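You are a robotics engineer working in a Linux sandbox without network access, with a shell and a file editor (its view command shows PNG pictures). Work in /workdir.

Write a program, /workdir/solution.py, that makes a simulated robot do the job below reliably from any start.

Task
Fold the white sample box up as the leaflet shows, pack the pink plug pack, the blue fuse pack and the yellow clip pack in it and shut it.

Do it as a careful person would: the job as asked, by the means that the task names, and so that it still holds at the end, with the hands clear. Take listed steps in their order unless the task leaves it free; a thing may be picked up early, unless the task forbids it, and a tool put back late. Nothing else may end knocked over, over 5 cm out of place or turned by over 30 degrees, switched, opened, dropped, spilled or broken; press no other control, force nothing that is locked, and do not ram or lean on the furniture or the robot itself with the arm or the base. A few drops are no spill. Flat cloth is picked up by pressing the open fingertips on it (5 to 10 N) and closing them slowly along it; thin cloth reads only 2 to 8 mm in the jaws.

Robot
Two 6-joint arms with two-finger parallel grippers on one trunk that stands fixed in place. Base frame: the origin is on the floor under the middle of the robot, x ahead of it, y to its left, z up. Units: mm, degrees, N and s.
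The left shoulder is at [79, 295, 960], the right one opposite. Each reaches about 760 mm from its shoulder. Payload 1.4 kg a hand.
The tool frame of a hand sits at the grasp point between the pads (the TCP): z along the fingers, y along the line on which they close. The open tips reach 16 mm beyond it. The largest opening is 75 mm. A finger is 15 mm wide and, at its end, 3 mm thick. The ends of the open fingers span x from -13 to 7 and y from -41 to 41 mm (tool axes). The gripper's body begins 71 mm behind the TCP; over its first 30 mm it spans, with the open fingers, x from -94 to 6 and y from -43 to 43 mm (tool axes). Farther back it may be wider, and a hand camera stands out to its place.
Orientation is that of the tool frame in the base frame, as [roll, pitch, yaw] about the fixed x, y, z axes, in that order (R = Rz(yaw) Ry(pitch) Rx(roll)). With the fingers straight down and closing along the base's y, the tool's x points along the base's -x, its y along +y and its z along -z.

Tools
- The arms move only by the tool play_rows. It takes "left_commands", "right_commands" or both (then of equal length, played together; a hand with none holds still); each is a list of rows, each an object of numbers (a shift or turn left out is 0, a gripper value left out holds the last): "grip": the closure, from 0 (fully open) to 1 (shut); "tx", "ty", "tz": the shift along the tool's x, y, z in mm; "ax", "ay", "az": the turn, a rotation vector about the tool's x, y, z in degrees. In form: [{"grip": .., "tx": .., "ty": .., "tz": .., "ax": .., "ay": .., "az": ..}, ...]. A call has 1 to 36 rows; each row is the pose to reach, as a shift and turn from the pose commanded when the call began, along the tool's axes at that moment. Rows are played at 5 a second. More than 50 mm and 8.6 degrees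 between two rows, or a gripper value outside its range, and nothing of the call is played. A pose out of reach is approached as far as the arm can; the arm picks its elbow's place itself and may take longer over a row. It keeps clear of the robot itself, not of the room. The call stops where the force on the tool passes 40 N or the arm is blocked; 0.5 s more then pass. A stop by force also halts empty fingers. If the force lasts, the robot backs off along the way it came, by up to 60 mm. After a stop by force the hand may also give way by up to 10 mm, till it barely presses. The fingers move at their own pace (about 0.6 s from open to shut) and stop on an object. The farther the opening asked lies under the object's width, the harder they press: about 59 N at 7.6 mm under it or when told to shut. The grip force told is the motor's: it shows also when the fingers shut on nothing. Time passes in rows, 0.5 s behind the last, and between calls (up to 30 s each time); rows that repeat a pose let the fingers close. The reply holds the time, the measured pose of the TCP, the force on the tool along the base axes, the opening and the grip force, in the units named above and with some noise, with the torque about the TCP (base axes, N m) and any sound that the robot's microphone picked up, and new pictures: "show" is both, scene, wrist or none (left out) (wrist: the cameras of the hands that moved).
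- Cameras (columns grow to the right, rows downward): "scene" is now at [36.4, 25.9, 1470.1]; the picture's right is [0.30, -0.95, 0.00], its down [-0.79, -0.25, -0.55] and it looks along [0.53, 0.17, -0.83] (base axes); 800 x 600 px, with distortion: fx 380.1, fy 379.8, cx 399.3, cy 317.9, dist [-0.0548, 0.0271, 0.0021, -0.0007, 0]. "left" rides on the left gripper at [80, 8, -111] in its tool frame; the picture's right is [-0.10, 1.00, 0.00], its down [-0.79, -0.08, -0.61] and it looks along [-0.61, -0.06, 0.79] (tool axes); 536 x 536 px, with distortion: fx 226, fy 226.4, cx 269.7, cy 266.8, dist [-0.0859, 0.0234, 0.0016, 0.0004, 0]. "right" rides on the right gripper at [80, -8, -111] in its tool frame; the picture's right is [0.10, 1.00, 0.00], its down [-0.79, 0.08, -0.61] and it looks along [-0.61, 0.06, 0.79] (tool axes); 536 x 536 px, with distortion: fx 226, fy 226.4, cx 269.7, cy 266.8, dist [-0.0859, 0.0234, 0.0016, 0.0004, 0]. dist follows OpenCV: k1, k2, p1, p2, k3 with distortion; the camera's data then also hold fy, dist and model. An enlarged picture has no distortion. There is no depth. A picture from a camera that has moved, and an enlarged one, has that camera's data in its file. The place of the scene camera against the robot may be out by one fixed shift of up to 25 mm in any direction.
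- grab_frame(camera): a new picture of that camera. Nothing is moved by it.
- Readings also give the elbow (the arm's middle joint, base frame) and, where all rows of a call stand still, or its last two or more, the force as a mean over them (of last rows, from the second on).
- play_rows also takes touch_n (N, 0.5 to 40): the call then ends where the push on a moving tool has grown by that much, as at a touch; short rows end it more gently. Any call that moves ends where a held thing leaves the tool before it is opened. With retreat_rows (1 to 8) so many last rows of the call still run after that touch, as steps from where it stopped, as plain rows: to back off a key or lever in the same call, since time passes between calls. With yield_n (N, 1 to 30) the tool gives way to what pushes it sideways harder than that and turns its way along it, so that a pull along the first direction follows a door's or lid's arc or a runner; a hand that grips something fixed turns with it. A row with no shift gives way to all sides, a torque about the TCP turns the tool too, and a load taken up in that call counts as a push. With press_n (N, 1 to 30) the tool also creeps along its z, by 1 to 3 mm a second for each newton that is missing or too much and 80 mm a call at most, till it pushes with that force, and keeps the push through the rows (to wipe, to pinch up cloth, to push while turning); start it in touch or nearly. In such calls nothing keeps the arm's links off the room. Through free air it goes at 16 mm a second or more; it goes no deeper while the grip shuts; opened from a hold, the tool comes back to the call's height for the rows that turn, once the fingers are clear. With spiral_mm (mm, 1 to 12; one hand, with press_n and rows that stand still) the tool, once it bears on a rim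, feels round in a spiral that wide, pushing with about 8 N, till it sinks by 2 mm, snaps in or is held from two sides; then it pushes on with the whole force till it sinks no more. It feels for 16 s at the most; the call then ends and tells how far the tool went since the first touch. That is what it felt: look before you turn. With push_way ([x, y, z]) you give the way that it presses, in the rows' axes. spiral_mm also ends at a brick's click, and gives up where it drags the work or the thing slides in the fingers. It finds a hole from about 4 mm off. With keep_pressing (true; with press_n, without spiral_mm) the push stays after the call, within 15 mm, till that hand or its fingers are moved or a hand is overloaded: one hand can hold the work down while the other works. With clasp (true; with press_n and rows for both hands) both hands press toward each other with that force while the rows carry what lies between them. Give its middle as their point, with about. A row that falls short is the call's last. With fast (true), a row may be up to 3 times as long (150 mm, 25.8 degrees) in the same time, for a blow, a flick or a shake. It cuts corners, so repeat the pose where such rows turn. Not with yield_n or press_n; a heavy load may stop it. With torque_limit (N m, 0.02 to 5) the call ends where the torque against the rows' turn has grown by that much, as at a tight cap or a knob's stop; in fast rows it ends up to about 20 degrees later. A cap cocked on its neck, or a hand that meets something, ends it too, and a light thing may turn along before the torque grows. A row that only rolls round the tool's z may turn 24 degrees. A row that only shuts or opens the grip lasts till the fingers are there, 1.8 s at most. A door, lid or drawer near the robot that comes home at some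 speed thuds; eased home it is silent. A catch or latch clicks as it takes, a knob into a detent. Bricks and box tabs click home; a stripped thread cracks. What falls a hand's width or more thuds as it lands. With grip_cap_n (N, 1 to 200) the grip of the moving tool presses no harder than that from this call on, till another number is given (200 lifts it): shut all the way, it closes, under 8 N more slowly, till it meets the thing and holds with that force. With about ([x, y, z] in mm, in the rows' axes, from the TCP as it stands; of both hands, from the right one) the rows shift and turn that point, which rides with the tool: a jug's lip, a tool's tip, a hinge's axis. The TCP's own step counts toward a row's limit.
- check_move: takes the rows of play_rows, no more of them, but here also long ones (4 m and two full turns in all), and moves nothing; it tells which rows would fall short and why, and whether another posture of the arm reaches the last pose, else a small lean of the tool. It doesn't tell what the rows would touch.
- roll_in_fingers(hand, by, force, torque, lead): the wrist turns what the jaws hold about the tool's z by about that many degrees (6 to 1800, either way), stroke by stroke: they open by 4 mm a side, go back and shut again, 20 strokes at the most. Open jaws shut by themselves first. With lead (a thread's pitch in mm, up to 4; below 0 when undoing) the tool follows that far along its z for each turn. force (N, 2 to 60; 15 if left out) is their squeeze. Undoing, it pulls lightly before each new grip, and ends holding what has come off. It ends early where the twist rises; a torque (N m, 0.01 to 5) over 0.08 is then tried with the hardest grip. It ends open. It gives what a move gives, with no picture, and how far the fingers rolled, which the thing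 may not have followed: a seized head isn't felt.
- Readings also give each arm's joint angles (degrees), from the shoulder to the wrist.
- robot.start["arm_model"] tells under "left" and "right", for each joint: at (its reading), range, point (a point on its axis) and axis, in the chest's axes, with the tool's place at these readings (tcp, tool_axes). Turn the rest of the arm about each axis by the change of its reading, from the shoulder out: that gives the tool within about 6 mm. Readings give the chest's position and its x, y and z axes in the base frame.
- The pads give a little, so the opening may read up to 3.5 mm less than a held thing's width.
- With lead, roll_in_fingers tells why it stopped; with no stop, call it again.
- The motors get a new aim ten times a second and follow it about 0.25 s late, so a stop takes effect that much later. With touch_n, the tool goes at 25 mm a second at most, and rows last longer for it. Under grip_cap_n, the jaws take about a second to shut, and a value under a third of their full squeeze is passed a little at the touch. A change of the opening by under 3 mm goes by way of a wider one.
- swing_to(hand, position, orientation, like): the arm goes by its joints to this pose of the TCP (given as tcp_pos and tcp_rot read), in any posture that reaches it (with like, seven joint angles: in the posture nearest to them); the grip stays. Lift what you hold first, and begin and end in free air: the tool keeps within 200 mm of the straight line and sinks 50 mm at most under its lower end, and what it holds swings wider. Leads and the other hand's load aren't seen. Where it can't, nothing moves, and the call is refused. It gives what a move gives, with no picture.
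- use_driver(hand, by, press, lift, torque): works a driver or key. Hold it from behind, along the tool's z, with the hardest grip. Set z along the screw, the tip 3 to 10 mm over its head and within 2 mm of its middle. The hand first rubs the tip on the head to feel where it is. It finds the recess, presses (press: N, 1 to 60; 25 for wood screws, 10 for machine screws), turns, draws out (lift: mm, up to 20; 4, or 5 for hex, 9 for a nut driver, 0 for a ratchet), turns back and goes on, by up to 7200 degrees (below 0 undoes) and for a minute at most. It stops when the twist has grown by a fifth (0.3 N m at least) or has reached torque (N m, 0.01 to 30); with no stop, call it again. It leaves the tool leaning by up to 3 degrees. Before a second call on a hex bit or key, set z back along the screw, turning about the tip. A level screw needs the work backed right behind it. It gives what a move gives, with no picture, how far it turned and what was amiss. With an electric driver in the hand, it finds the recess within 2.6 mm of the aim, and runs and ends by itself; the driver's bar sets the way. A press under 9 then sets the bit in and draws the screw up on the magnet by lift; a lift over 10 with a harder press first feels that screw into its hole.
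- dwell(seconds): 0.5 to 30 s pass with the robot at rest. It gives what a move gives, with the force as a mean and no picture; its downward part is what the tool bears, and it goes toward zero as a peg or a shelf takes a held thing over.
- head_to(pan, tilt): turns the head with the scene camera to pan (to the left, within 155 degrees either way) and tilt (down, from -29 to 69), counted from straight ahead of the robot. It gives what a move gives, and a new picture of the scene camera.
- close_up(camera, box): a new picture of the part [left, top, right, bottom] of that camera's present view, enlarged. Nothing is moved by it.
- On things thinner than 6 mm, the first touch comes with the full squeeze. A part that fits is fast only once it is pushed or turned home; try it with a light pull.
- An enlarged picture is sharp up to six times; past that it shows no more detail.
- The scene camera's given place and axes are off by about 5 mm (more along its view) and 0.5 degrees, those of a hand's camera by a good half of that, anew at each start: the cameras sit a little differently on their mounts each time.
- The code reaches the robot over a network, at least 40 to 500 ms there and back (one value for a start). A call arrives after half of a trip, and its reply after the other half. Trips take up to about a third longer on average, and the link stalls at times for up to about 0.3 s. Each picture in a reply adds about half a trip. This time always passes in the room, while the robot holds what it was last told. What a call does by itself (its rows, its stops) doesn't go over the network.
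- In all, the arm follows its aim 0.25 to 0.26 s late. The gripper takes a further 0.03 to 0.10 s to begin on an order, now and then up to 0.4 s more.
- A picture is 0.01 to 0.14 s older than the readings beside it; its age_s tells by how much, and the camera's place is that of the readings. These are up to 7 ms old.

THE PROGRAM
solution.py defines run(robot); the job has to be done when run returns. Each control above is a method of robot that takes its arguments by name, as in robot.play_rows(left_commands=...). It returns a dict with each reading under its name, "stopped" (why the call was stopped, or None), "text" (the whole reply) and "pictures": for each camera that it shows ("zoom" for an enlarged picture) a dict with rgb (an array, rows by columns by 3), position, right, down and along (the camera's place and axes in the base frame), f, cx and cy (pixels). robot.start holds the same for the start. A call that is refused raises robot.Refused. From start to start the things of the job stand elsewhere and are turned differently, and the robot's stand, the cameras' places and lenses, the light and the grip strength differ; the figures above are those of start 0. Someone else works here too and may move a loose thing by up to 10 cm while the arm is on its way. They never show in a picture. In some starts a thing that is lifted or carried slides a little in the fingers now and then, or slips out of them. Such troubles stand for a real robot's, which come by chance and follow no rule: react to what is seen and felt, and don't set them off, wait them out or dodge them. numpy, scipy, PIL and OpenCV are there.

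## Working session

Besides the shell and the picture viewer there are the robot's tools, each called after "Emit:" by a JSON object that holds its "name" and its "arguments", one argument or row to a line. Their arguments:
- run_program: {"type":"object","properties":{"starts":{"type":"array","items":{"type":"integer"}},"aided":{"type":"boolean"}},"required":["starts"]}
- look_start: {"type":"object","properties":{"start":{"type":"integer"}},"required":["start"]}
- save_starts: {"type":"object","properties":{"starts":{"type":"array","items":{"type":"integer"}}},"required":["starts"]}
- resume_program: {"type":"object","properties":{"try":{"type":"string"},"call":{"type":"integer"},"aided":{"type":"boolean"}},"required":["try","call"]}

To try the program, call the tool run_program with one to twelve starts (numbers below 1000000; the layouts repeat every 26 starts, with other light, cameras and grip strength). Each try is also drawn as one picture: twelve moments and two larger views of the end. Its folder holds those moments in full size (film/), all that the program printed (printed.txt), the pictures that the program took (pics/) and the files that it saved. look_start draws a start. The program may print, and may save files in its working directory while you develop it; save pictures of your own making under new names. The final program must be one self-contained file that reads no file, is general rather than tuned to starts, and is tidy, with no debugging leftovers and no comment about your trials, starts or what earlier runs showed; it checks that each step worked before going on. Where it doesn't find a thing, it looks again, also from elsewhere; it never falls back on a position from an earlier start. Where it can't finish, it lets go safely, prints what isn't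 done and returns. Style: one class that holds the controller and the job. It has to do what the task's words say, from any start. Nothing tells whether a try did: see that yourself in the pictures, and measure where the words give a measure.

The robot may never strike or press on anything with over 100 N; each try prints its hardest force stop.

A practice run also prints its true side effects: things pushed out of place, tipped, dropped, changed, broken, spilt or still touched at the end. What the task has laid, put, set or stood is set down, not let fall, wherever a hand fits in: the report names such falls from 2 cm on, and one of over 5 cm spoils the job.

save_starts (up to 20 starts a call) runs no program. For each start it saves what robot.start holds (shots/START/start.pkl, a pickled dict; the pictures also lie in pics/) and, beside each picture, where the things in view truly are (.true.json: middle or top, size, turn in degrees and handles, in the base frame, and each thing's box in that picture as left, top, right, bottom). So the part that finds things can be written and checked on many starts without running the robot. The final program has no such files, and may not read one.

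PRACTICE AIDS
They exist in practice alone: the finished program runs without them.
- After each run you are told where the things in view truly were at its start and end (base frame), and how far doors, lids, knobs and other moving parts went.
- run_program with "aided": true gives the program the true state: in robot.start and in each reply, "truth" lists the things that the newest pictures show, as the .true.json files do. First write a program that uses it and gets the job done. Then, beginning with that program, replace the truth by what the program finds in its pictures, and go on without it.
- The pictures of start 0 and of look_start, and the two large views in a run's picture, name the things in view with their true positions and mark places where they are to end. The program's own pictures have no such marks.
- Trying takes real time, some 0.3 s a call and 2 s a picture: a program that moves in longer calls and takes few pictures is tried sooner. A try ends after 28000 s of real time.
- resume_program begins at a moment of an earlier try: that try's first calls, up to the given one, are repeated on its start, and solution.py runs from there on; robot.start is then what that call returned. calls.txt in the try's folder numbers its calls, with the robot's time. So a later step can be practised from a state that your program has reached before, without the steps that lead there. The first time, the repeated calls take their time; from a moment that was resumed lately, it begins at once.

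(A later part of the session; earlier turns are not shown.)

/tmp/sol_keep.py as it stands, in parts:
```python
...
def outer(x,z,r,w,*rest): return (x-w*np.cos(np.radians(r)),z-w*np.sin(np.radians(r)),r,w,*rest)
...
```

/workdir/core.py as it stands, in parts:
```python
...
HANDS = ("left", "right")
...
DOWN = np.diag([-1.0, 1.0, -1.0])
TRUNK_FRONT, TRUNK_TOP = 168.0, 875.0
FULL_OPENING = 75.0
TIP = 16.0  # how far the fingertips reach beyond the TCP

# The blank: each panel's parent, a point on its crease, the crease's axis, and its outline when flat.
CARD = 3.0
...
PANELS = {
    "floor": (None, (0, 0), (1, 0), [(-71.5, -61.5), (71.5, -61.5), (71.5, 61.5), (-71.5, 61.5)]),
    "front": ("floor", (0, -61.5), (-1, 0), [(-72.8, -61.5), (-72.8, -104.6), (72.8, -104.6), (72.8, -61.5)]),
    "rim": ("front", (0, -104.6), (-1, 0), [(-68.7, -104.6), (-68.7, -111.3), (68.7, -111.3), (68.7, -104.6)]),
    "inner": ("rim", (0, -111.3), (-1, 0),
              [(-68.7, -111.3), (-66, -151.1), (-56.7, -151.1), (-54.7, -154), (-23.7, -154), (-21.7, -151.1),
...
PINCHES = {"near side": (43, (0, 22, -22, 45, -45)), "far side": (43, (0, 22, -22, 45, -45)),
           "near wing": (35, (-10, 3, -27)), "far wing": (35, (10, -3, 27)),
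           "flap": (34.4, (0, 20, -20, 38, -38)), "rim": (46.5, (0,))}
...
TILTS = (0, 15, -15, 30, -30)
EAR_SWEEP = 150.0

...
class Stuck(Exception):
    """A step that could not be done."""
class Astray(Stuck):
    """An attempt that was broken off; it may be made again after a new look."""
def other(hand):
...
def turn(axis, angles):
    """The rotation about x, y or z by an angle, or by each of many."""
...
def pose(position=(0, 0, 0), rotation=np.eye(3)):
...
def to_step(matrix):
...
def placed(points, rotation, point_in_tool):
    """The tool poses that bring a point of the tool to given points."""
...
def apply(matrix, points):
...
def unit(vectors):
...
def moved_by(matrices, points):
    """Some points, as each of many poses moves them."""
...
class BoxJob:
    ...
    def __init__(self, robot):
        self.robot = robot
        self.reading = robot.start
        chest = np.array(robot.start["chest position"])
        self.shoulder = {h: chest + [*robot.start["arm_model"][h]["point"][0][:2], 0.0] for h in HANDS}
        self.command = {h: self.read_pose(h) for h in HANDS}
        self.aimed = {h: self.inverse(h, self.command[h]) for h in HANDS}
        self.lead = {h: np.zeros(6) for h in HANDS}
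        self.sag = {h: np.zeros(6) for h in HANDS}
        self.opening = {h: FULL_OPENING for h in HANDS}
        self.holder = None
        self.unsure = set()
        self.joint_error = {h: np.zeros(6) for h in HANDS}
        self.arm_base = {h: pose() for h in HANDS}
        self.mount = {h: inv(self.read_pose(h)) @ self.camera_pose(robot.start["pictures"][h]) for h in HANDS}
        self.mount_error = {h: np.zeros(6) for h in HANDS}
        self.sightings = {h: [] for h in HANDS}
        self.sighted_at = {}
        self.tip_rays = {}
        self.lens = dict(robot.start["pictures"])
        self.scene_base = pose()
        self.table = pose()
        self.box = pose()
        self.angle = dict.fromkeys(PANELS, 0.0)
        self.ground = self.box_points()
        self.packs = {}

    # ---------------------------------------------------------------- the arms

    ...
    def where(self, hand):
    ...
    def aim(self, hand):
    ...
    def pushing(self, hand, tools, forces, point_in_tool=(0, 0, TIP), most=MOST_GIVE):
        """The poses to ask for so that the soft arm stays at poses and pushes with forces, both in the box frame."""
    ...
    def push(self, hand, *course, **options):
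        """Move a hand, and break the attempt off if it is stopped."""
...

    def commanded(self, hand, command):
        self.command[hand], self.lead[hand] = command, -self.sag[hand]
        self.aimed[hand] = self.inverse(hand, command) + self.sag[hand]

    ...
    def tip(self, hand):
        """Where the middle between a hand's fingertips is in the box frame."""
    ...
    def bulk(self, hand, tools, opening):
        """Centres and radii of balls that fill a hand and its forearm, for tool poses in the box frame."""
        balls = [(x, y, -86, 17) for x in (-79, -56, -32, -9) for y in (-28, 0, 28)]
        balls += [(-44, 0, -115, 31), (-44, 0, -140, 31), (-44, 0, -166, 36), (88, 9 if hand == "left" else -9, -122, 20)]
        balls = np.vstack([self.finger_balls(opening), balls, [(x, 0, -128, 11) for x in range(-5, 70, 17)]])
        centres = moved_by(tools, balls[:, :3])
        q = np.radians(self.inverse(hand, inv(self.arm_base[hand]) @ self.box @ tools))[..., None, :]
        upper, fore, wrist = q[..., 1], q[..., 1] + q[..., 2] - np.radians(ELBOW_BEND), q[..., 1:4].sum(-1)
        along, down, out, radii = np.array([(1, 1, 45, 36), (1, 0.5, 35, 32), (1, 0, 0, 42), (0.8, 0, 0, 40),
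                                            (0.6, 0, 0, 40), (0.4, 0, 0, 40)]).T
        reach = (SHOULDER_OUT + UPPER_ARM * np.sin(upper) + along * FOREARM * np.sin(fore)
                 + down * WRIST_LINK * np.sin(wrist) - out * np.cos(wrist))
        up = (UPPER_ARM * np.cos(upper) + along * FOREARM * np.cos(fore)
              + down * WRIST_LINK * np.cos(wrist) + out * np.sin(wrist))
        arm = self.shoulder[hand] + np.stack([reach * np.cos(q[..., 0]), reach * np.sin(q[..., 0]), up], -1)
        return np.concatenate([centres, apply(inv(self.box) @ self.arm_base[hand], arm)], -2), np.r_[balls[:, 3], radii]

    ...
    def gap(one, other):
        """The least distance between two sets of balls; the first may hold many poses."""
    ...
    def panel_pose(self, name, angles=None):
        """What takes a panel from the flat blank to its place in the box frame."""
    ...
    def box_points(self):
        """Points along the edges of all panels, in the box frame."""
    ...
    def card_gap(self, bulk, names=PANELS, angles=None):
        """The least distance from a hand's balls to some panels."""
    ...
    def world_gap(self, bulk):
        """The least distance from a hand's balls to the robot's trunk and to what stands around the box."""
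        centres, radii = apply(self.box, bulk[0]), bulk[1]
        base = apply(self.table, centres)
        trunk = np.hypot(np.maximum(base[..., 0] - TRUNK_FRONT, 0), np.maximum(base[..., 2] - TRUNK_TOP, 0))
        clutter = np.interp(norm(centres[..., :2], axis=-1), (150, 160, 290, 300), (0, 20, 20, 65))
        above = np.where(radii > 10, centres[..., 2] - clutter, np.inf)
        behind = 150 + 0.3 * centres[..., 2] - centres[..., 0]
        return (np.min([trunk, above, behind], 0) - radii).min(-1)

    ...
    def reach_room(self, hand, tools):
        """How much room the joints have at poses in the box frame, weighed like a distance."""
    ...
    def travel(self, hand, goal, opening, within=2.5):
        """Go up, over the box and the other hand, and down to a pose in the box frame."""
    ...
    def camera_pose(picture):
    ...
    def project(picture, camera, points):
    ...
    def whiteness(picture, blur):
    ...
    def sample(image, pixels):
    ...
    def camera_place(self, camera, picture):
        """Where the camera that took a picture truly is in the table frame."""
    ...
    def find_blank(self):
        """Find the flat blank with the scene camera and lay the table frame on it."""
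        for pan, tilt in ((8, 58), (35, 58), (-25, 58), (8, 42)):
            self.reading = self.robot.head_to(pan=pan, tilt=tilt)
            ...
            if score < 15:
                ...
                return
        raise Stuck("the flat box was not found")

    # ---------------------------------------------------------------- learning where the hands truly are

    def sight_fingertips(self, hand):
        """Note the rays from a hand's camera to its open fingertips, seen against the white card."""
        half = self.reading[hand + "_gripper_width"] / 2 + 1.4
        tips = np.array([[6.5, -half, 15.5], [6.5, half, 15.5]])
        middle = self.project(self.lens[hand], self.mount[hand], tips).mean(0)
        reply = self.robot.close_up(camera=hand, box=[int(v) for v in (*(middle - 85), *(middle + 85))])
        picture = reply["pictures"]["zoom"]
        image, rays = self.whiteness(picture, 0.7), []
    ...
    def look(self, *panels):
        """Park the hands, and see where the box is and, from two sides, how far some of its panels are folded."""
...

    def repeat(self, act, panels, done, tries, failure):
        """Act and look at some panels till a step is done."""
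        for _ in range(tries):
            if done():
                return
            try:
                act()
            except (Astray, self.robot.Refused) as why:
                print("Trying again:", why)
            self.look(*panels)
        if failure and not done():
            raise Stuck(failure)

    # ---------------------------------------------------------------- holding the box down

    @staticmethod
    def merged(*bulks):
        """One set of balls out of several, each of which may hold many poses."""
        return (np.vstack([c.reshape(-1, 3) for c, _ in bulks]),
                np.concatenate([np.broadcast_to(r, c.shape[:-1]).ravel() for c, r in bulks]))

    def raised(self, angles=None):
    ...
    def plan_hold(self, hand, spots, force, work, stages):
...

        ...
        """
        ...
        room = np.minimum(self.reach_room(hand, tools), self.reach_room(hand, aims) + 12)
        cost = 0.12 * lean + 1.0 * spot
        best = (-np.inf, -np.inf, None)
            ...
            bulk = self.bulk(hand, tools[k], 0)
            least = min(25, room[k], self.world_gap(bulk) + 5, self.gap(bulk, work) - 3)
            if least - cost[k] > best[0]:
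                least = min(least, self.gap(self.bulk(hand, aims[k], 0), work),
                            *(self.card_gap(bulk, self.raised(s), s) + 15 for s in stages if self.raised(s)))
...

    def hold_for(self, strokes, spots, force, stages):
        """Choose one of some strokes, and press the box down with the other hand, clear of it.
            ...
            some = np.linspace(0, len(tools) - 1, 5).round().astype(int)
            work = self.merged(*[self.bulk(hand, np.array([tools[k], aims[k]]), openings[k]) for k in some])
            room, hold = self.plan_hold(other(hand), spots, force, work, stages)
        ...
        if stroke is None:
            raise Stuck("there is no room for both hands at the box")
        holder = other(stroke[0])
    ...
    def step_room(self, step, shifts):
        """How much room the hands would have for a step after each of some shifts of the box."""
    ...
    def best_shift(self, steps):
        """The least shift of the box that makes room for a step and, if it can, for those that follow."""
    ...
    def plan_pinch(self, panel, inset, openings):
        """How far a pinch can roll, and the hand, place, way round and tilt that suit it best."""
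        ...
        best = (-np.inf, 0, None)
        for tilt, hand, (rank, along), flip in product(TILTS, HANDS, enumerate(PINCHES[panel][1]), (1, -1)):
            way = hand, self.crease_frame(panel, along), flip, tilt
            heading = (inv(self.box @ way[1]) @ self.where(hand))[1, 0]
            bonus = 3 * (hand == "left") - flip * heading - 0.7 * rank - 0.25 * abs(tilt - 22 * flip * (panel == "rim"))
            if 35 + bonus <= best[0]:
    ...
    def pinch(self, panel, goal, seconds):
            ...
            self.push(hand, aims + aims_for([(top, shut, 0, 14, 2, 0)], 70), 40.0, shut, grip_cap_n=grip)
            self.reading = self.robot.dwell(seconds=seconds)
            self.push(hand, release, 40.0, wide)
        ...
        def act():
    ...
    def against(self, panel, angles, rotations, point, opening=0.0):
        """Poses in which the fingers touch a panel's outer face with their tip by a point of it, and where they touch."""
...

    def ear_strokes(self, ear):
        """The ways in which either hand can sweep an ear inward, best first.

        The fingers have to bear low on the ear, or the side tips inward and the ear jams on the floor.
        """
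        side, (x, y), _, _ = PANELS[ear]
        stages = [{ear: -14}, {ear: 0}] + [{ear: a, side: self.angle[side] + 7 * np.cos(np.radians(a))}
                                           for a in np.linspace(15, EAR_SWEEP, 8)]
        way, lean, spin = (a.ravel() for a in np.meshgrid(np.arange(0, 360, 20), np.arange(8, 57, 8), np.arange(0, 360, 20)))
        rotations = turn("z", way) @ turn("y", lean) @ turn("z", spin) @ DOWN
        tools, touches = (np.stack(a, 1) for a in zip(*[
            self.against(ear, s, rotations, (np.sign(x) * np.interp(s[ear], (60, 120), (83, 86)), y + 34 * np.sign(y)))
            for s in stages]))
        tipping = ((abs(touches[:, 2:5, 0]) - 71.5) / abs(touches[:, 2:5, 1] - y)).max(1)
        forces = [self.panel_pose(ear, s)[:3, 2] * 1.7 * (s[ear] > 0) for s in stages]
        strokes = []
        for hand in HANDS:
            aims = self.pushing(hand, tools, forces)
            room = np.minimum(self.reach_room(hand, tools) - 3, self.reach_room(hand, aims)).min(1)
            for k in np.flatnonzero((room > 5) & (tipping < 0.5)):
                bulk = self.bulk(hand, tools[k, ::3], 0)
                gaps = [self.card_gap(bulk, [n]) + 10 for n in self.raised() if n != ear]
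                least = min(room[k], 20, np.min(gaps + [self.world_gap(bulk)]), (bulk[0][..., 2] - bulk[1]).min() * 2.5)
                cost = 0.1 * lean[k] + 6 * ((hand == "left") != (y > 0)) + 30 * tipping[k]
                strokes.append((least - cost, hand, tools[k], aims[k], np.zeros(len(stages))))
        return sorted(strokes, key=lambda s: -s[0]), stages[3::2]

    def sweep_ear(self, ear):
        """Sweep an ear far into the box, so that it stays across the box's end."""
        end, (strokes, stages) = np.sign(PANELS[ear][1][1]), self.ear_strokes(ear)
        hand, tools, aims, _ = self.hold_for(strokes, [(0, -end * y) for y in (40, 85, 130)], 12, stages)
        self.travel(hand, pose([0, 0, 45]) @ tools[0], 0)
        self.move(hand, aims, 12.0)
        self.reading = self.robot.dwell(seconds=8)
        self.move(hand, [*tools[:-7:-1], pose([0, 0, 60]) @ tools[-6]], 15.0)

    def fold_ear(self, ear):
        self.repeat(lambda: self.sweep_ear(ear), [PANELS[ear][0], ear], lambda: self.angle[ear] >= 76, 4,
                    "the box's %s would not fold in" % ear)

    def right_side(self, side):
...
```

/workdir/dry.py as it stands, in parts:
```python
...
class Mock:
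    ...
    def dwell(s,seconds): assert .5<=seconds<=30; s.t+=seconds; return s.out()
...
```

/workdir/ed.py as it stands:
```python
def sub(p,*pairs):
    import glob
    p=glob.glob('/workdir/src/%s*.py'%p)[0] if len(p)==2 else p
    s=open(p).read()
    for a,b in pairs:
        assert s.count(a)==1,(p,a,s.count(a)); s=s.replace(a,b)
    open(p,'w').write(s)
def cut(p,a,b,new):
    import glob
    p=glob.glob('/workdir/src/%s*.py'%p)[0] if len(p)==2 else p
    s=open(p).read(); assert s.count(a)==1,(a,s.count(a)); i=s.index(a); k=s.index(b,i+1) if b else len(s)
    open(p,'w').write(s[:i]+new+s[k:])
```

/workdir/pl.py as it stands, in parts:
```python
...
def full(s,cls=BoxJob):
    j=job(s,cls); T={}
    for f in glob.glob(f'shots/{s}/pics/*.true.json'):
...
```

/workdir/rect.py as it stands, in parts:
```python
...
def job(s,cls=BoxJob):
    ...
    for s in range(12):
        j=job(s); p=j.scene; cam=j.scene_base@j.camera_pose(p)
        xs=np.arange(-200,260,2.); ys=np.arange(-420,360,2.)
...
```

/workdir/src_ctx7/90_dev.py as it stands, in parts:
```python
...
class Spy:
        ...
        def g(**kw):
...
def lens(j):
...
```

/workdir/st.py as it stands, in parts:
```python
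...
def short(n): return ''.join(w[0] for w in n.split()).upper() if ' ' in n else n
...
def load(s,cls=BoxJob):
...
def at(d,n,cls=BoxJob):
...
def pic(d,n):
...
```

```bash
cd /workdir
cat > /tmp/e.py <<'E'
from ed import *
cut('45','    def ear_strokes(',None,'''    def ear_strokes(self, ear):
        """The ways in which the hand at its end of the box can sweep an ear inward, best first.

        The fingers have to bear low on the ear, or the side tips inward and the ear jams on the floor; their slanted
        backs have to trail, or they catch on the side.
        """
        side, (x, y), _, _ = PANELS[ear]
        hand = HANDS[y < 0]
        stages = [{ear: -14}, {ear: 0}] + [{ear: a, side: self.angle[side] + 7 * np.cos(np.radians(a))}
                                           for a in np.linspace(15, EAR_SWEEPS[y < 0], 8)]
        way, lean, spin = (a.ravel() for a in np.meshgrid(np.arange(0, 360, 20), np.arange(8, 49, 8), np.arange(-45, 46, 15)))
        rotations = turn("z", way) @ turn("y", lean) @ turn("z", spin + 90 * np.sign(y) - way) @ DOWN
        tools, touches = (np.stack(a, 1) for a in zip(*[
            self.against(ear, s, rotations, (np.sign(x) * np.interp(s[ear], (40, 100), (84, 87)), y + 34 * np.sign(y)))
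            for s in stages]))
        tipping = ((abs(touches[:, 2:5, 0]) - 71.5) / abs(touches[:, 2:5, 1] - y)).max(1)
        aims = self.pushing(hand, tools, [self.panel_pose(ear, s)[:3, 2] * 1.7 * (s[ear] > 0) for s in stages])
        course = np.concatenate([tools, pose([0, 0, 50]) @ tools[:, [0, -6]]], 1)
        room = np.minimum(self.reach_room(hand, course).min(1) - 3, self.reach_room(hand, aims).min(1))
        good = np.flatnonzero((room > 0) & (tipping < 0.55) & (abs(touches[:, 2:, 1] - y).min(1) > 22))
        bulk = self.bulk(hand, course[good], 0)
        room = np.min([room[good], self.world_gap(bulk).min(1), 2.5 * self.card_gap(bulk, [side, "floor"]).min(1)], 0)
        merits = np.minimum(room, 20) - 0.1 * lean[good] - 30 * tipping[good] + self.whims(len(good))
        return [(merits[k], hand, tools[good[k]], aims[good[k]], np.zeros(len(stages)))
                for k in np.argsort(-merits) if room[k] > 0], stages[3::2]

    def sweep_ear(self, ear):
        """Sweep an ear far into the box, so that it stays across the box's end."""
        end, (strokes, stages) = np.sign(PANELS[ear][1][1]), self.ear_strokes(ear)
        hand, tools, aims, _ = self.hold_for(strokes, [(0, -end * y) for y in (40, 85, 130)], 12, stages)
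        self.travel(hand, pose([0, 0, 45]) @ tools[0], 0)
        self.move(hand, aims, 12.0)
        self.wait(7)
        self.move(hand, [*tools[:-7:-1], pose([0, 0, 50]) @ tools[-6]], 15.0)

    def fold_ear(self, ear):
        self.repeat(lambda: self.sweep_ear(ear), [ear, PANELS[ear][0]], lambda: self.angle[ear] >= 76, 4,
                    "the box's %s would not fold in" % ear)

    def ear_press(self, ears):
        """Poses and openings in which the left fingers' backs press one or both back ears down from above.

        Each finger goes along with its ear's tip, which moves inward as the ear pulls its side upright.
        """
        points = np.array([[apply(self.panel_pose(e, {PANELS[e][0]: a}), (np.sign(PANELS[e][1][0]) * 107, 100, CARD / 2))
                            for a in np.linspace(self.angle[PANELS[e][0]], 93, 3)] for e in ears])[:, [0, 0, 1, 2]]
        middles, openings = points.mean(0), np.clip(np.ptp(points[..., 0], axis=0) - 4, 0, FULL_OPENING)
        middles[0, 2] += 16
        plans = []
        for spin, lean in product(range(-24, 25, 12), (40, 34)):
            tools = placed(middles, turn("z", spin) @ turn("x", -lean) @ turn("z", 90) @ DOWN, FINGER_BACK)
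            room = min(self.reach_room("left", tools).min(), self.world_gap(self.bulk("left", tools, 0)).min() + 8, 15)
            plans.append((room - 0.3 * abs(spin) + 0.4 * lean, tools))
        return max(plans, key=lambda p: p[0])[1], list(openings)

    def press_ears(self, ears, force, go):
        """Set one or both sides upright by their back ears."""
        tools, openings = self.ear_press(ears)
        go("left", tools[0], openings[0])
        aims = self.pushing("left", tools[[1, 2, 3, 3]], np.outer([0, 0.3, 0.6, 1], [0, 0, -force]), FINGER_BACK)
        self.push("left", aims, 8.0, openings[1:] + openings[-1:])
        self.wait(4)
        self.push("left", [tools[-1], pose([0, 0, 45]) @ tools[-1]], 15.0)

    def right_side(self, side):
        """Press a side upright that has sagged while its ears were folded."""
        self.repeat(lambda: self.press_ears([side.replace("side", "back ear")], 7, self.approach), [side],
                    lambda: self.angle[side] >= 75, 2, None)

''')
sub('00',('EAR_SWEEP = 150.0','EAR_SWEEPS = (146.0, 138.0)  # of the back and of the front ears'),
 ('TIP = 16.0  # how far the fingertips reach beyond the TCP','TIP = 16.0  # how far the fingertips reach beyond the TCP\nFINGER_BACK = (-22.0, 0.0, 0.0)  # a point between the fingers\' slanted backs'),
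 ('        self.packs = {}\n','        self.packs = {}\n        self.setbacks = 0\n'))
sub('10',('    def commanded(self','''    def wait(self, seconds):
        self.reading = self.robot.dwell(seconds=seconds)

    def commanded(self'''))
sub('40',('self.reading = self.robot.dwell(seconds=seconds)','self.wait(seconds)'),
 ('''        for tilt, hand, (rank, along), flip in product(TILTS, HANDS, enumerate(PINCHES[panel][1]), (1, -1)):
''','''        choices = list(product(TILTS, HANDS, enumerate(PINCHES[panel][1]), (1, -1)))
        for (tilt, hand, (rank, along), flip), whim in zip(choices, self.whims(len(choices))):
'''),('bonus = 3 * (hand','bonus = whim + 3 * (hand'))
cut('25','    def repeat(self',None,'''    def repeat(self, act, panels, done, tries, failure):
        """Act and look at some panels till a step is done."""
        setbacks = 0
        for _ in range(tries):
            if done():
                return
            self.setbacks, before = setbacks, dict(self.angle)
            try:
                act()
            except (Astray, self.robot.Refused) as why:
                print("Trying again:", why)
            self.look(*panels)
            setbacks += not panels or self.angle[panels[0]] < before[panels[0]] + 6
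        if failure and not done():
            raise Stuck(failure)

    def whims(self, count):
        """Numbers to add to the merits of some plans, so that another plan is chosen after a setback."""
        return np.random.default_rng(self.setbacks).uniform(0, 5 * self.setbacks, count)

''')
sub('15',('''        along, down, out, radii = np.array([(1, 1, 45, 36), (1, 0.5, 35, 32), (1, 0, 0, 42), (0.8, 0, 0, 40),
                                            (0.6, 0, 0, 40), (0.4, 0, 0, 40)]).T''','''        along, down, out, radii = np.array([(1, 1, 45, 36), (1, 0.5, 35, 32), (1, 0, 0, 46), (0.8, 0, 0, 46), (0.6, 0, 0, 48),
                                            (0.4, 0, 0, 52), (0.2, 0, 0, 60), (0, 0, 0, 70)]).T'''))
sub('30',('cost = 0.12 * lean + 1.0 * spot','cost = 0.12 * lean + 1.0 * spot + self.whims(len(spot))'),
 ('self.gap(bulk, work) - 3)','self.gap(bulk, work) - 12)'),('self.gap(self.bulk(hand, aims[k], 0), work),','self.gap(self.bulk(hand, aims[k], 0), work) - 10,'),
 ('np.array([tools[k], aims[k]]), openings[k])','np.array([tools[k], aims[k], pose([0, 0, 45]) @ tools[k]]), openings[k])\n                                '),
 ('raise Stuck("there is no room','raise Astray("there is no room'))
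E
python3 /tmp/e.py; sed -i 's/p=j.scene;/p=j.lens["scene"];/' rect.py; cat > /tmp/g.py <<'E'
from pl import *
class J(BoxJob):
    def approach(s,h,g,o): s.held=g
    def move(s,*a,**k): return True
    def plan_hold(s,*a): r=super().plan_hold(*a); s.rooms.append(round(r[0])); return r
for s in range(13):
    j=full(s,J); o=[]; j.angle['near side']=78; t=time.time()
    def need(*st):
        if j.step_room(st[0],pose()[None])[0]<=0: j.box=j.box@j.best_shift(st)
    top=j.plan_pinch('near side',27,(70,60)); o.append('%s %s%s'%(top[0],top[1][0][0],top[1][2:]))
    need('far side','front','rim'); top=j.plan_pinch('far side',27,(70,60)); o.append('%s %s%s'%(top[0],top[1][0][0],top[1][2:])); j.angle['far side']=78; need('front','rim')
    for e in ('far back ear','near back ear','far front ear','near front ear'):
        st,stg=j.ear_strokes(e); j.rooms=[]; end=np.sign(PANELS[e][1][1])
        try: r=j.hold_for(st,[(0,-end*y) for y in (40,85,130)],12,stg); o.append('%d %.0f %s y%.0f'%(len(st),st[0][0],j.rooms,apply(j.held,(0,0,16))[1]))
        except Stuck: o.append('NONE %d %s'%(len(st),j.rooms))
        j.angle[e]=92; j.angle[PANELS[e][0]]=70
    T,w=j.ear_press(['far back ear','near back ear'])
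    print(s,to_step(j.table@j.box)[[0,1,5]],' | '.join(o),'press %.0f %.0f'%(j.reach_room('left',T).min(),j.world_gap(j.bulk('left',T,0)).min()),'%.0fs'%(time.time()-t))
E
python3 /tmp/g.py
```

```text
0 [448. 120. -18.] 30 l(1, -15) | 30 l(1, 0) | 3 -1 [25] y-39 | 49 4 [25] y-34 | NONE 0 [] | 1 -18 [25] y35 press 64 30 5s
1 [503.  89.   6.] 30 l(-1, 15) | 30 l(1, -15) | 1 -21 [25] y-40 | 33 4 [25] y-126 | NONE 0 [] | 21 3 [25] y34 press 44 27 4s
2 [439.  37.   9.] 30 l(1, 0) | 30 l(-1, -15) | 1 -21 [25] y-37 | 19 3 [25] y-35 | NONE 0 [] | 24 3 [25] y34 press 45 28 1s
3 [494. 110.  20.] 30 l(1, 15) | 30 l(-1, -15) | 1 -21 [25] y-40 | 22 3 [25] y-40 | NONE 0 [] | 29 3 [25] y34 press 45 28 2s
4 [400. 182.  16.] 30 l(1, 0) | 30 l(-1, 0) | 22 4 [25] y-38 | 23 4 [25] y-124 | NONE 0 [] | 20 2 [25] y42 press 64 26 3s
5 [416. 172.  12.] 30 l(1, 0) | 30 l(-1, 0) | 5 -10 [25] y-39 | 32 4 [25] y-126 | NONE 0 [] | 21 2 [25] y42 press 72 30 3s
6 [458. 119.  -9.] 26 l(-1, 0) | 30 l(1, 0) | 1 -21 [25] y-39 | 47 4 [25] y-34 | NONE 0 [] | 7 1 [25] y39 press 93 30 4s
7 [458.  43.  -5.] 30 l(-1, 0) | 30 l(1, -15) | 1 -21 [25] y-37 | 36 4 [25] y-33 | NONE 0 [] | 13 2 [25] y36 press 61 30 2s
8 [410.  37. -18.] 30 l(-1, 0) | 30 l(1, 0) | 1 -21 [25] y-37 | 43 4 [25] y-36 | NONE 0 [] | NONE 0 [] press 103 30 2s
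9 [513. 133.  32.] 30 l(1, 30) | 30 l(-1, -30) | 8 3 [25] y-35 | 13 2 [25] y-78 | NONE 0 [] | 34 3 [25] y38 press 55 27 4s
10 [375. 131.  -7.] 30 l(-1, 0) | 30 l(-1, 0) | 2 -17 [25] y-37 | 34 4 [25] y-38 | NONE 0 [] | NONE 0 [] press 120 30 2s
11 [404. 164.  11.] 30 l(1, 0) | 30 l(-1, 0) | 1 -21 [25] y-38 | 30 4 [25] y-35 | NONE 0 [] | 18 2 [25] y42 press 70 30 2s
12 [469. 137.  19.] 30 l(-1, 15) | 30 l(-1, 0) | 11 3 [25] y-39 | 25 3 [25] y-79 | NONE 0 [] | 29 3 [25] y42 press 16 23 4s
```

```bash
cd /workdir && cat > /tmp/h.py <<'E'
from pl import *
from st import at
for s,n in ((5,133),(5,165),(0,210),(10,136),(10,104)):
    j=at(f'/workdir/runs/071_start{s}',n); h=other(j.holder); T=inv(j.box)@j.where(h); print(s,n,T[:3,0]*10,T[:3,2]*10)
for s,ear in ((7,'far back ear'),(7,'far front ear'),(8,'near front ear')):
    j=self=full(s); j.angle.update({'near side':72,'far side':72 if 'front' in ear else 78})
    side,(x,y),_,_=PANELS[ear]; hand=HANDS[y<0]
    stages = [{ear: -14}, {ear: 0}] + [{ear: a, side: self.angle[side] + 7 * np.cos(np.radians(a))} for a in np.linspace(15, EAR_SWEEPS[y < 0], 8)]
    way, lean, spin = (a.ravel() for a in np.meshgrid(np.arange(0, 360, 20), np.arange(8, 57, 8), np.arange(-90, 91, 15)))
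    rotations = turn("z", way) @ turn("y", lean) @ turn("z", spin + 90 * np.sign(y) - way) @ DOWN
    tools, touches = (np.stack(a, 1) for a in zip(*[self.against(ear, s, rotations, (np.sign(x) * np.interp(s[ear], (40, 100), (84, 87)), y + 34 * np.sign(y))) for s in stages]))
    tipping = ((abs(touches[:, 2:5, 0]) - 71.5) / abs(touches[:, 2:5, 1] - y)).max(1); rad=abs(touches[:, 2:, 1] - y).min(1)
    room=self.reach_room(hand,tools).min(1); print(s,ear)
    for sp in range(-90,91,15):
        m=spin==sp; g=np.flatnonzero(m&(tipping<.55)&(rad>22)); b=self.bulk(hand,tools[g],0); w=self.world_gap(b).min(1); c=self.card_gap(b,[side,'floor']).min(1)
        print('  ',sp,(m&(tipping<.55)).sum(),len(g),'reach',(room[g]>3).sum(),'world',(w>0).sum(),'card',(c>2).sum(),'all',((room[g]>3)&(w>0)&(c>2)).sum(),end=';')
    print()
E
python3 /tmp/h.py
```

```text
5 133 [ 1.9 -9.6  2.2] [-1.1 -2.4 -9.6]
5 165 [-8.9  4.2 -1.6] [ 4.3  7.1 -5.5]
0 210 [-9.5 -2.9 -1.2] [-0.9  6.3 -7.7]
10 136 [-8.9  4.3 -1.6] [ 4.4  7.1 -5.5]
10 104 [ 1.9 -9.6  2.2] [-1.1 -2.4 -9.6]
7 far back ear
   -90 37 3 reach 3 world 1 card 3 all 1;   -75 37 2 reach 2 world 1 card 1 all 1;   -60 40 3 reach 3 world 1 card 1 all 1;   -45 38 6 reach 4 world 0 card 4 all 0;   -30 38 19 reach 5 world 1 card 8 all 1;   -15 33 23 reach 3 world 3 card 17 all 0;   0 27 17 reach 4 world 7 card 17 all 0;   15 24 14 reach 0 world 9 card 14 all 0;   30 19 9 reach 0 world 4 card 9 all 0;   45 17 7 reach 0 world 0 card 7 all 0;   60 28 22 reach 0 world 0 card 22 all 0;   75 22 20 reach 0 world 0 card 19 all 0;   90 18 17 reach 0 world 0 card 9 all 0;
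7 far front ear
   -90 26 26 reach 0 world 0 card 9 all 0;   -75 29 27 reach 0 world 0 card 18 all 0;   -60 29 27 reach 0 world 0 card 24 all 0;   -45 14 10 reach 0 world 0 card 8 all 0;   -30 19 12 reach 0 world 0 card 11 all 0;   -15 20 13 reach 0 world 1 card 12 all 0;   0 27 19 reach 2 world 0 card 18 all 0;   15 32 25 reach 10 world 0 card 23 all 0;   30 37 25 reach 8 world 0 card 19 all 0;   45 36 13 reach 5 world 0 card 7 all 0;   60 34 7 reach 4 world 0 card 4 all 0;   75 32 2 reach 2 world 0 card 2 all 0;   90 33 4 reach 4 world 0 card 4 all 0;
8 near front ear
   -90 33 4 reach 2 world 2 card 4 all 1;   -75 32 2 reach 0 world 0 card 2 all 0;   -60 34 7 reach 0 world 1 card 4 all 0;   -45 36 13 reach 0 world 1 card 8 all 0;   -30 37 25 reach 0 world 7 card 19 all 0;   -15 32 25 reach 0 world 6 card 23 all 0;   0 27 19 reach 0 world 6 card 18 all 0;   15 20 13 reach 1 world 6 card 12 all 0;   30 19 12 reach 3 world 6 card 11 all 0;   45 14 10 reach 9 world 0 card 8 all 0;   60 29 27 reach 25 world 0 card 24 all 0;   75 29 27 reach 22 world 0 card 18 all 0;   90 26 26 reach 19 world 0 card 9 all 0;
```

```bash
cd /workdir && python3 - <<'E'
from ed import *
sub('45',('np.arange(0, 360, 20), np.arange(8, 49, 8), np.arange(-45, 46, 15)','np.arange(0, 360, 15), np.arange(8, 57, 8), np.arange(0, 360, 15)'),('spin + 90 * np.sign(y) - way','spin'))
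E
sed -i "s/y%.0f'%(len(st),st\[0\]\[0\],j.rooms,/y%.0f'%(len(st),st[0][0],(j.rooms,(r[1][0,:3,0]*10).round().astype(int).tolist(),(r[1][0,:3,2]*10).round().astype(int).tolist()) if s in (0,7,8,10) else j.rooms,/" /tmp/g.py; python3 /tmp/g.py | sed -e 's/, /,/g' | cut -d'|' -f3-
```

```text
 16 -1 ([25],[-7,-7,0],[6,-6,-6]) y-36 | 101 6 ([25],[-9,-4,3],[-1,-4,-9]) y-36 | NONE 0 [] | 2 -10 ([25],[-9,5,0],[1,2,-10]) y34 press 64 30 10s
 12 -4 [25] y-38 | 67 5 [25] y-40 | 1 -20 [25] y82 | 46 3 [25] y38 press 44 27 8s
 7 -12 [25] y-34 | 44 6 [25] y-37 | 1 -20 [24] y36 | 55 3 [25] y34 press 45 28 6s
 7 -12 [25] y-40 | 55 6 [25] y-79 | NONE 0 [] | 56 3 [25] y42 press 45 28 6s
 46 4 [25] y-38 | 35 4 [25] y-124 | 1 -18 [25] y82 | 45 2 [25] y42 press 64 26 9s
 17 -6 [25] y-39 | 49 4 [25] y-126 | NONE 0 [] | 46 3 [25] y42 press 72 30 7s
 6 -4 [25] y-38 | 85 5 [25] y-39 | NONE 0 [] | 34 3 [25] y39 press 93 30 8s
 6 -13 ([25],[-8,1,-5],[4,-6,-7]) y-39 | 76 5 ([25],[-9,-5,2],[-1,-3,-10]) y-37 | 1 -20 ([25],[-8,2,-5],[5,5,-7]) y34 | 43 3 ([25],[-9,5,0],[3,5,-8]) y36 press 61 30 8s
 6 -13 ([25],[-8,1,-5],[4,-6,-7]) y-36 | 86 5 ([25],[-9,-5,2],[-1,-3,-10]) y-36 | 1 -20 ([25],[-8,2,-5],[5,5,-7]) y34 | 4 -8 ([25],[8,-3,-5],[-2,7,-7]) y42 press 103 30 7s
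 24 3 [25] y-35 | 42 6 [25] y-90 | NONE 0 [] | 50 3 [25] y38 press 55 27 7s
 10 -13 ([25],[-8,1,-5],[4,-6,-7]) y-37 | 50 4 ([25],[-2,-10,-1],[3,0,-10]) y-38 | 1 -20 ([25],[-8,2,-5],[5,5,-7]) y34 | 2 -12 ([25],[8,-1,-5],[-4,6,-7]) y38 press 120 30 8s
 9 -13 [25] y-36 | 43 4 [25] y-35 | 1 -20 [25] y34 | 41 3 [25] y42 press 70 30 8s
 31 3 [25] y-39 | 55 6 [25] y-38 | NONE 0 [] | 53 3 [25] y38 press 16 23 9s
```

```bash
cd /workdir && cat > /tmp/h.py <<'E'
from pl import *
from st import at,short
np.set_printoptions(precision=0,formatter={'float':lambda v:'%.0f'%v})
for s,n in ((5,133),(0,176),(3,122),(5,165),(0,210),(5,150),(10,121),(0,190),(3,137),(5,177),(5,191)):
    self=j=at(f'/workdir/runs/071_start{s}',n); h=other(j.holder); T=inv(j.box)@j.aim(h); t=j.tip(h)
    ear=('far' if t[0]>0 else 'near')+(' back' if t[1]>0 else ' front')+' ear';side,(x,y),_,_=PANELS[ear]
    stages = [{ear: -14}, {ear: 0}] + [{ear: a, side: self.angle[side] + 7 * np.cos(np.radians(a))} for a in np.linspace(15, EAR_SWEEPS[y < 0], 8)]
    tools, touches = (np.stack(a, 0) for a in zip(*[self.against(ear, g, T[:3,:3], (np.sign(x) * np.interp(g[ear], (40, 100), (84, 87)), y + 34 * np.sign(y))) for g in stages]))
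    b=j.bulk(h,tools,0)
    print(s,n,short(ear),'%.0f'%j.angle[side],'r',abs(touches[2:,1]-y),'h',abs(touches[2:,0])-71.5,'gap',j.card_gap(b,[side])[2:],'w %.0f r %.0f'%(j.world_gap(b).min(),j.reach_room(h,tools).min()))
E
python3 /tmp/h.py
```

```text
5 133 FBE 80 r [36 30 31 33 35 34 35 37] h [36 15 16 17 18 18 19 19] gap [27 27 28 28 29 27 24 17] w 29 r 30
0 176 FBE 80 r [49 29 30 31 33 35 33 35] h [20 15 16 17 18 18 18 19] gap [27 27 27 27 28 27 23 17] w 52 r 18
3 122 FBE 76 r [36 31 33 35 34 36 37 38] h [36 15 16 16 18 18 18 18] gap [26 27 29 29 27 25 19 10] w 23 r 20
5 165 FFE 68 r [57 54 37 38 39 40 30 30] h [28 23 12 13 14 14 20 20] gap [33 33 33 31 29 26 21 14] w -6 r 42
0 210 FFE 69 r [49 38 39 40 30 31 24 25] h [30 12 13 13 19 20 38 39] gap [30 29 27 21 16 10 9 6] w -9 r 38
5 150 NBE 76 r [47 31 29 31 33 34 33 35] h [22 36 15 16 17 18 18 18] gap [27 27 27 27 26 25 22 16] w 12 r 115
10 121 NBE 78 r [37 31 33 35 34 36 37 38] h [36 15 16 17 18 18 18 18] gap [27 28 29 30 30 27 21 12] w 28 r 61
0 190 NBE 74 r [34 31 33 35 34 36 37 39] h [36 15 15 16 17 18 18 18] gap [26 27 28 26 27 26 21 12] w 35 r 69
3 137 NBE 72 r [38 39 41 12 14 19 24 32] h [35 35 36 41 43 44 44 36] gap [23 16 9 4 6 8 8 6] w 35 r 36
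5 177 NFE 70 r [36 38 39 40 12 15 20 20] h [14 14 14 15 41 43 44 43] gap [26 21 13 6 4 4 6 6] w 25 r 12
5 191 NFE 75 r [36 38 39 40 12 16 21 27] h [14 14 14 15 41 43 43 44] gap [22 17 10 4 4 5 8 7] w 34 r 12
```

```bash
cd /workdir && python3 rect.py && python3 - <<'E'
import json,glob
n=set()
for f in glob.glob('/workdir/shots/*/pics/*.true.json'):
    d=json.load(open(f)); d=d if isinstance(d,list) else d.get('things',d); n|={t['name'] for t in d}
print([x for x in n if 'sample box' not in x])
E
```

```text
['pin fit test work board', 'red trial plug', 'blue fuse pack', 'white twin adaptor', 'orange pilot light', 'blue trial plug', 'yellow clip pack', 'pink plug pack']
```

View /workdir/pics/m.jpg

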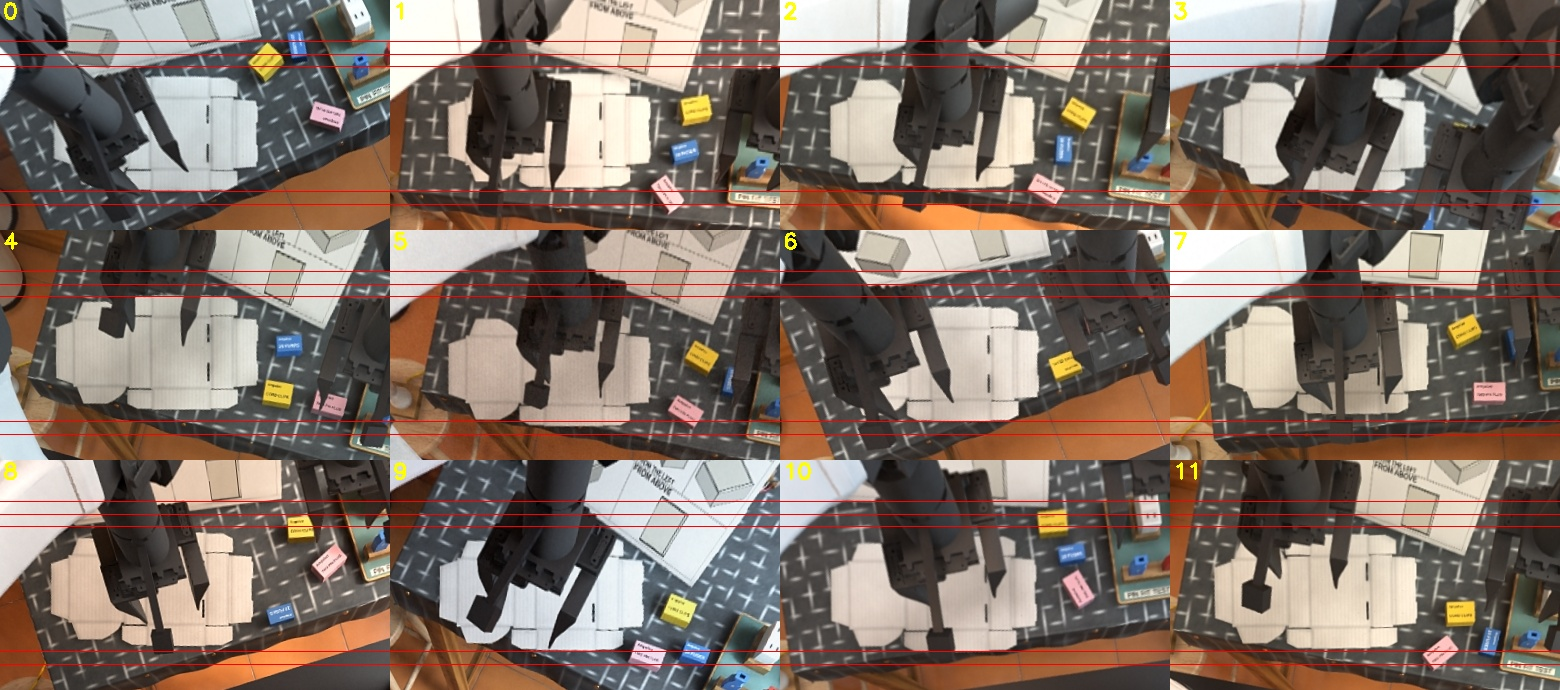

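```bash
cd /workdir && cat > /tmp/h.py <<'E'
from pl import *
j=full(0); p=j.lens['scene']; C=j.camera_pose(p)
def ray(u):
    n=cv2.undistortPoints(np.float32([[u]]),np.array([[p['f'],0,p['cx']],[0,p['fy'],p['cy']],[0,0,1]]),np.array(p['dist']))[0,0]; return C[:3,:3]@[*n,1]
def on(u,z): r=ray(u); return C[:3,3]+r*(z-C[2,3])/r[2]
for z0 in (750,760):
  br=on((503,297),z0); print('br',br)
  for z in (800,850,900,925,950,975):
    a,b=on((360,117),z),on((537,167),z); print(z,a,b,'w %.0f h %.0f ang %.1f lean %.0f'%(norm(a-b),norm(b-br),np.degrees(np.arccos(unit(a-b)@unit(br-b))),np.degrees(np.arccos(unit(b-br)[2]))))
E
python3 /tmp/h.py | head -7; python3 - <<'E'
import glob
print(sorted(glob.glob('/workdir/runs/071_start5/film/*')))
E
python3 mont.py pics/m.jpg 3 520 shots/9/pics/000_scene.png shots/4/pics/000_scene.png shots/4/pics/000_right.png
```

```text
br [624. -48. 750.]
800 [1194.  527.  800.] [1093.  -67.  800.] w 603 h 472 ang 97.3 lean 84
850 [1108.  490.  850.] [1014.  -60.  850.] w 558 h 403 ang 97.6 lean 76
900 [1021.  452.  900.] [935. -53. 900.] w 513 h 346 ang 97.8 lean 64
925 [978. 434. 925.] [896. -50. 925.] w 491 h 323 ang 97.7 lean 57
950 [935. 415. 950.] [856. -47. 950.] w 468 h 307 ang 97.6 lean 49
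975 [892. 396. 975.] [817. -43. 975.] w 446 h 296 ang 97.2 lean 41
['/workdir/runs/071_start5/film/00_0s.png', '/workdir/runs/071_start5/film/01_30s.png', '/workdir/runs/071_start5/film/02_72s.png', '/workdir/runs/071_start5/film/03_102s.png', '/workdir/runs/071_start5/film/04_126s.png', '/workdir/runs/071_start5/film/05_193s.png', '/workdir/runs/071_start5/film/06_268s.png', '/workdir/runs/071_start5/film/07_387s.png', '/workdir/runs/071_start5/film/08_487s.png', '/workdir/runs/071_start5/film/09_610s.png', '/workdir/runs/071_start5/film/10_860s.png', '/workdir/runs/071_start5/film/11_936s.png']
```

View /workdir/pics/m.jpg

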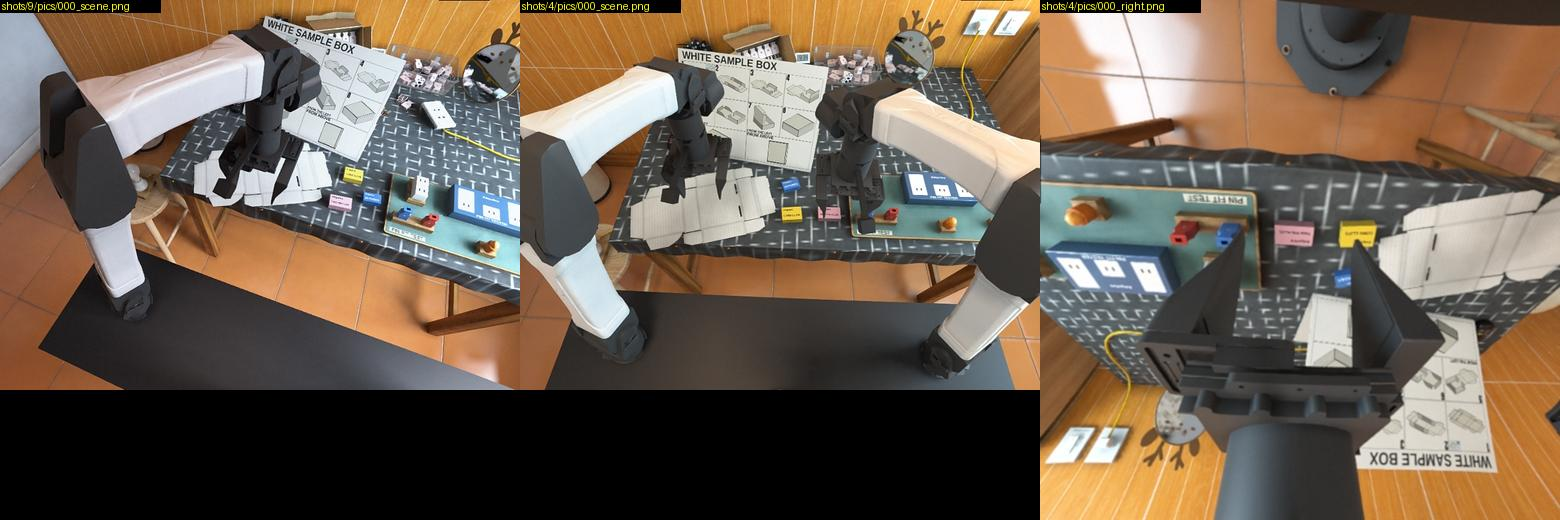

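```bash
cd /workdir && cat > /tmp/h.py <<'E'
from pl import *
j=full(4)
def ray(c,u):
    p=j.lens[c]; C=j.camera_pose(p)
    n=cv2.undistortPoints(np.float32([[u]]),np.array([[p['f'],0,p['cx']],[0,p['fy'],p['cy']],[0,0,1]]),np.array(p['dist']))[0,0]; return C[:3,3],C[:3,:3]@[*n,1]
def on(u,z): o,r=ray('scene',u); return o+r*(z-o[2])/r[2]
(a,r),(b,q)=ray('scene',(243,75)),ray('right',(471,487)); t=np.linalg.lstsq(np.c_[r,-q],b-a,rcond=None)[0]; P=a+r*t[0]; print(P,b+q*t[1])
tr=on((472,100),P[2]); br=on((452,268),750); print(tr,br,norm(P-tr),norm(tr-br),np.degrees(np.arccos(unit(tr-br)[2])))
E
python3 /tmp/h.py
```

```text
[ 778.  308. 1021.] [ 769.  318. 1012.]
[ 720.  -87. 1021.] [577. -77. 750.] 398.86581487295086 306.2924439083849 27.86692289691113
```

```bash
cd /workdir
cat > /tmp/e.py <<'E'
from ed import *
sub('20',('''        raise Stuck("the flat box was not found")
''','''        raise Stuck("the flat box was not found")

    def find_leaflet(self):
        """Find the foot of the leaflet that leans behind the blank: a straight edge with white beyond it."""
        picture, ways = self.lens["scene"], turn("z", np.arange(-36, 37, 1.5))
        lines = np.array([pose(rotation=way) @ pose([(self.box_points() @ way)[:, 0].max() + gap, 0, 0])
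                          for way in ways for gap in range(0, 120, 3)])
        points = moved_by(lines[:, None], [[(x, y, 0) for y in range(-150, 101, 10)] for x in (-4, 4)])
        levels = self.sample(self.whiteness(picture, 1.0), self.project(picture, self.camera_place("scene", picture), points))
        self.leaflet = lines[np.clip(levels[:, 1] - levels[:, 0], -20, 60).mean(1).argmax()]
'''))
sub('15',('behind = 150 + 0.3 * centres[..., 2] - centres[..., 0]','behind = -apply(inv(self.leaflet @ pose(rotation=turn("y", LEAFLET_LEAN))), centres)[..., 0]'))
sub('00',('TRUNK_FRONT, TRUNK_TOP = 168.0, 875.0\n','TRUNK_FRONT, TRUNK_TOP = 168.0, 875.0\nLEAFLET_LEAN = 28.0\n'),('        self.box = pose()\n','        self.box = pose()\n        self.leaflet = pose()\n'))
E
python3 /tmp/e.py; cat > /tmp/h.py <<'E'
from st import *
for s in (0,1,3,5,7,10):
    d=f'/workdir/runs/071_start{s}'; j=at(d,12); j.lens={'scene':pic(d,3)[0]}; j.find_leaflet(); print(s,to_step(j.leaflet)[[0,1,5]],end='; ')
from pl import *
print()
for s in range(13):
    j=full(s); j.find_leaflet(); print(s,to_step(j.leaflet)[[0,1,5]],end='; ')
E
python3 /tmp/h.py
```

```text
0 [149.   35.8  13.5]; 1 [133.8 -39.6 -16.5]; 3 [144.  -83.1 -30. ]; 5 [178.6 -74.  -22.5]; 7 [157.7 -12.4  -4.5]; 10 [181.8  -4.8  -1.5]; 
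0 [140.  30.  12.]; 1 [128. -38. -17.]; 2 [151. -54. -20.]; 3 [132. -91. -34.]; 4 [162. -83. -27.]; 5 [162. -83. -27.]; 6 [166.  35.  12.]; 7 [164. -22.  -7.]; 8 [173.  -5.  -2.]; 9 [120. -87. -36.]; 10 [177. -19.  -6.]; 11 [134. -56. -22.]; 12 [158. -34. -12.]; 
```

```bash
cd /workdir && cat > /tmp/e.py <<'E'
from ed import *
sub('20',('np.arange(-36, 37, 1.5)','np.arange(-48, 49, 1.5)'),('.mean(1).argmax()]\n','.mean(1).argmax()]\n        self.ground = np.vstack([self.ground, apply(self.leaflet, [(-18, -150, 0), (-18, 150, 0)])])\n'))
sub('/workdir/pl.py',('j=job(s,cls); T={}','j=job(s,cls); T={}; j.find_leaflet()'))
E
python3 /tmp/e.py;  python3 /tmp/g.py | sed -e 's/, /,/g' | cut -d'|' -f3-
```

```text
 16 -1 ([25],[-7,-7,0],[6,-6,-6]) y-36 | 101 6 ([25],[-9,-4,3],[-1,-4,-9]) y-36 | 2 -8 ([25],[-9,-4,-2],[-2,6,-8]) y43 | 2 -10 ([25],[-9,5,0],[1,2,-10]) y34 press 64 30 11s
 12 -4 [25] y-38 | 67 5 [25] y-40 | NONE 0 [] | 46 3 [25] y38 press 44 27 7s
 29 3 [25] y-34 | 44 6 [25] y-37 | NONE 0 [] | 55 3 [25] y34 press 45 28 6s
 25 -0 [25] y-34 | 55 6 [25] y-79 | NONE 0 [] | 56 3 [25] y42 press 45 28 5s
 46 4 [25] y-38 | 35 4 [25] y-124 | 1 -18 [25] y82 | 45 2 [25] y42 press 64 26 10s
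 43 3 [25] y-39 | 49 4 [25] y-126 | NONE 0 [] | 46 3 [25] y42 press 72 30 8s
 6 -4 [25] y-38 | 85 5 [25] y-39 | 8 -5 [25] y39 | 34 3 [25] y39 press 93 30 6s
 12 -4 ([25],[-9,-1,-4],[4,-6,-7]) y-39 | 76 5 ([25],[-9,-5,2],[-1,-3,-10]) y-37 | 2 -17 ([25],[-8,-3,-5],[2,7,-7]) y45 | 43 3 ([25],[-9,5,0],[3,5,-8]) y36 press 61 30 5s
 12 -4 ([25],[-9,-1,-4],[4,-6,-7]) y-36 | 86 5 ([25],[-9,-5,2],[-1,-3,-10]) y-36 | 11 -10 ([25],[-5,8,4],[-2,4,-9]) y39 | 4 -8 ([25],[8,-3,-5],[-2,7,-7]) y42 press 103 30 5s
 24 3 [25] y-35 | 42 6 [25] y-90 | NONE 0 [] | 50 3 [25] y38 press 55 27 8s
 42 3 ([25],[3,-10,1],[-2,-1,-10]) y-38 | 50 4 ([25],[-2,-10,-1],[3,0,-10]) y-38 | 6 -16 ([25],[-9,4,2],[2,6,-8]) y34 | 2 -12 ([25],[8,-1,-5],[-4,6,-7]) y38 press 120 30 8s
 45 4 [25] y-38 | 43 4 [25] y-35 | NONE 0 [] | 41 3 [25] y42 press 70 30 4s
 13 -4 [25] y-38 | 80 6 [25] y-43 | NONE 0 [] | 45 3 [25] y38 press 50 30 6s
```

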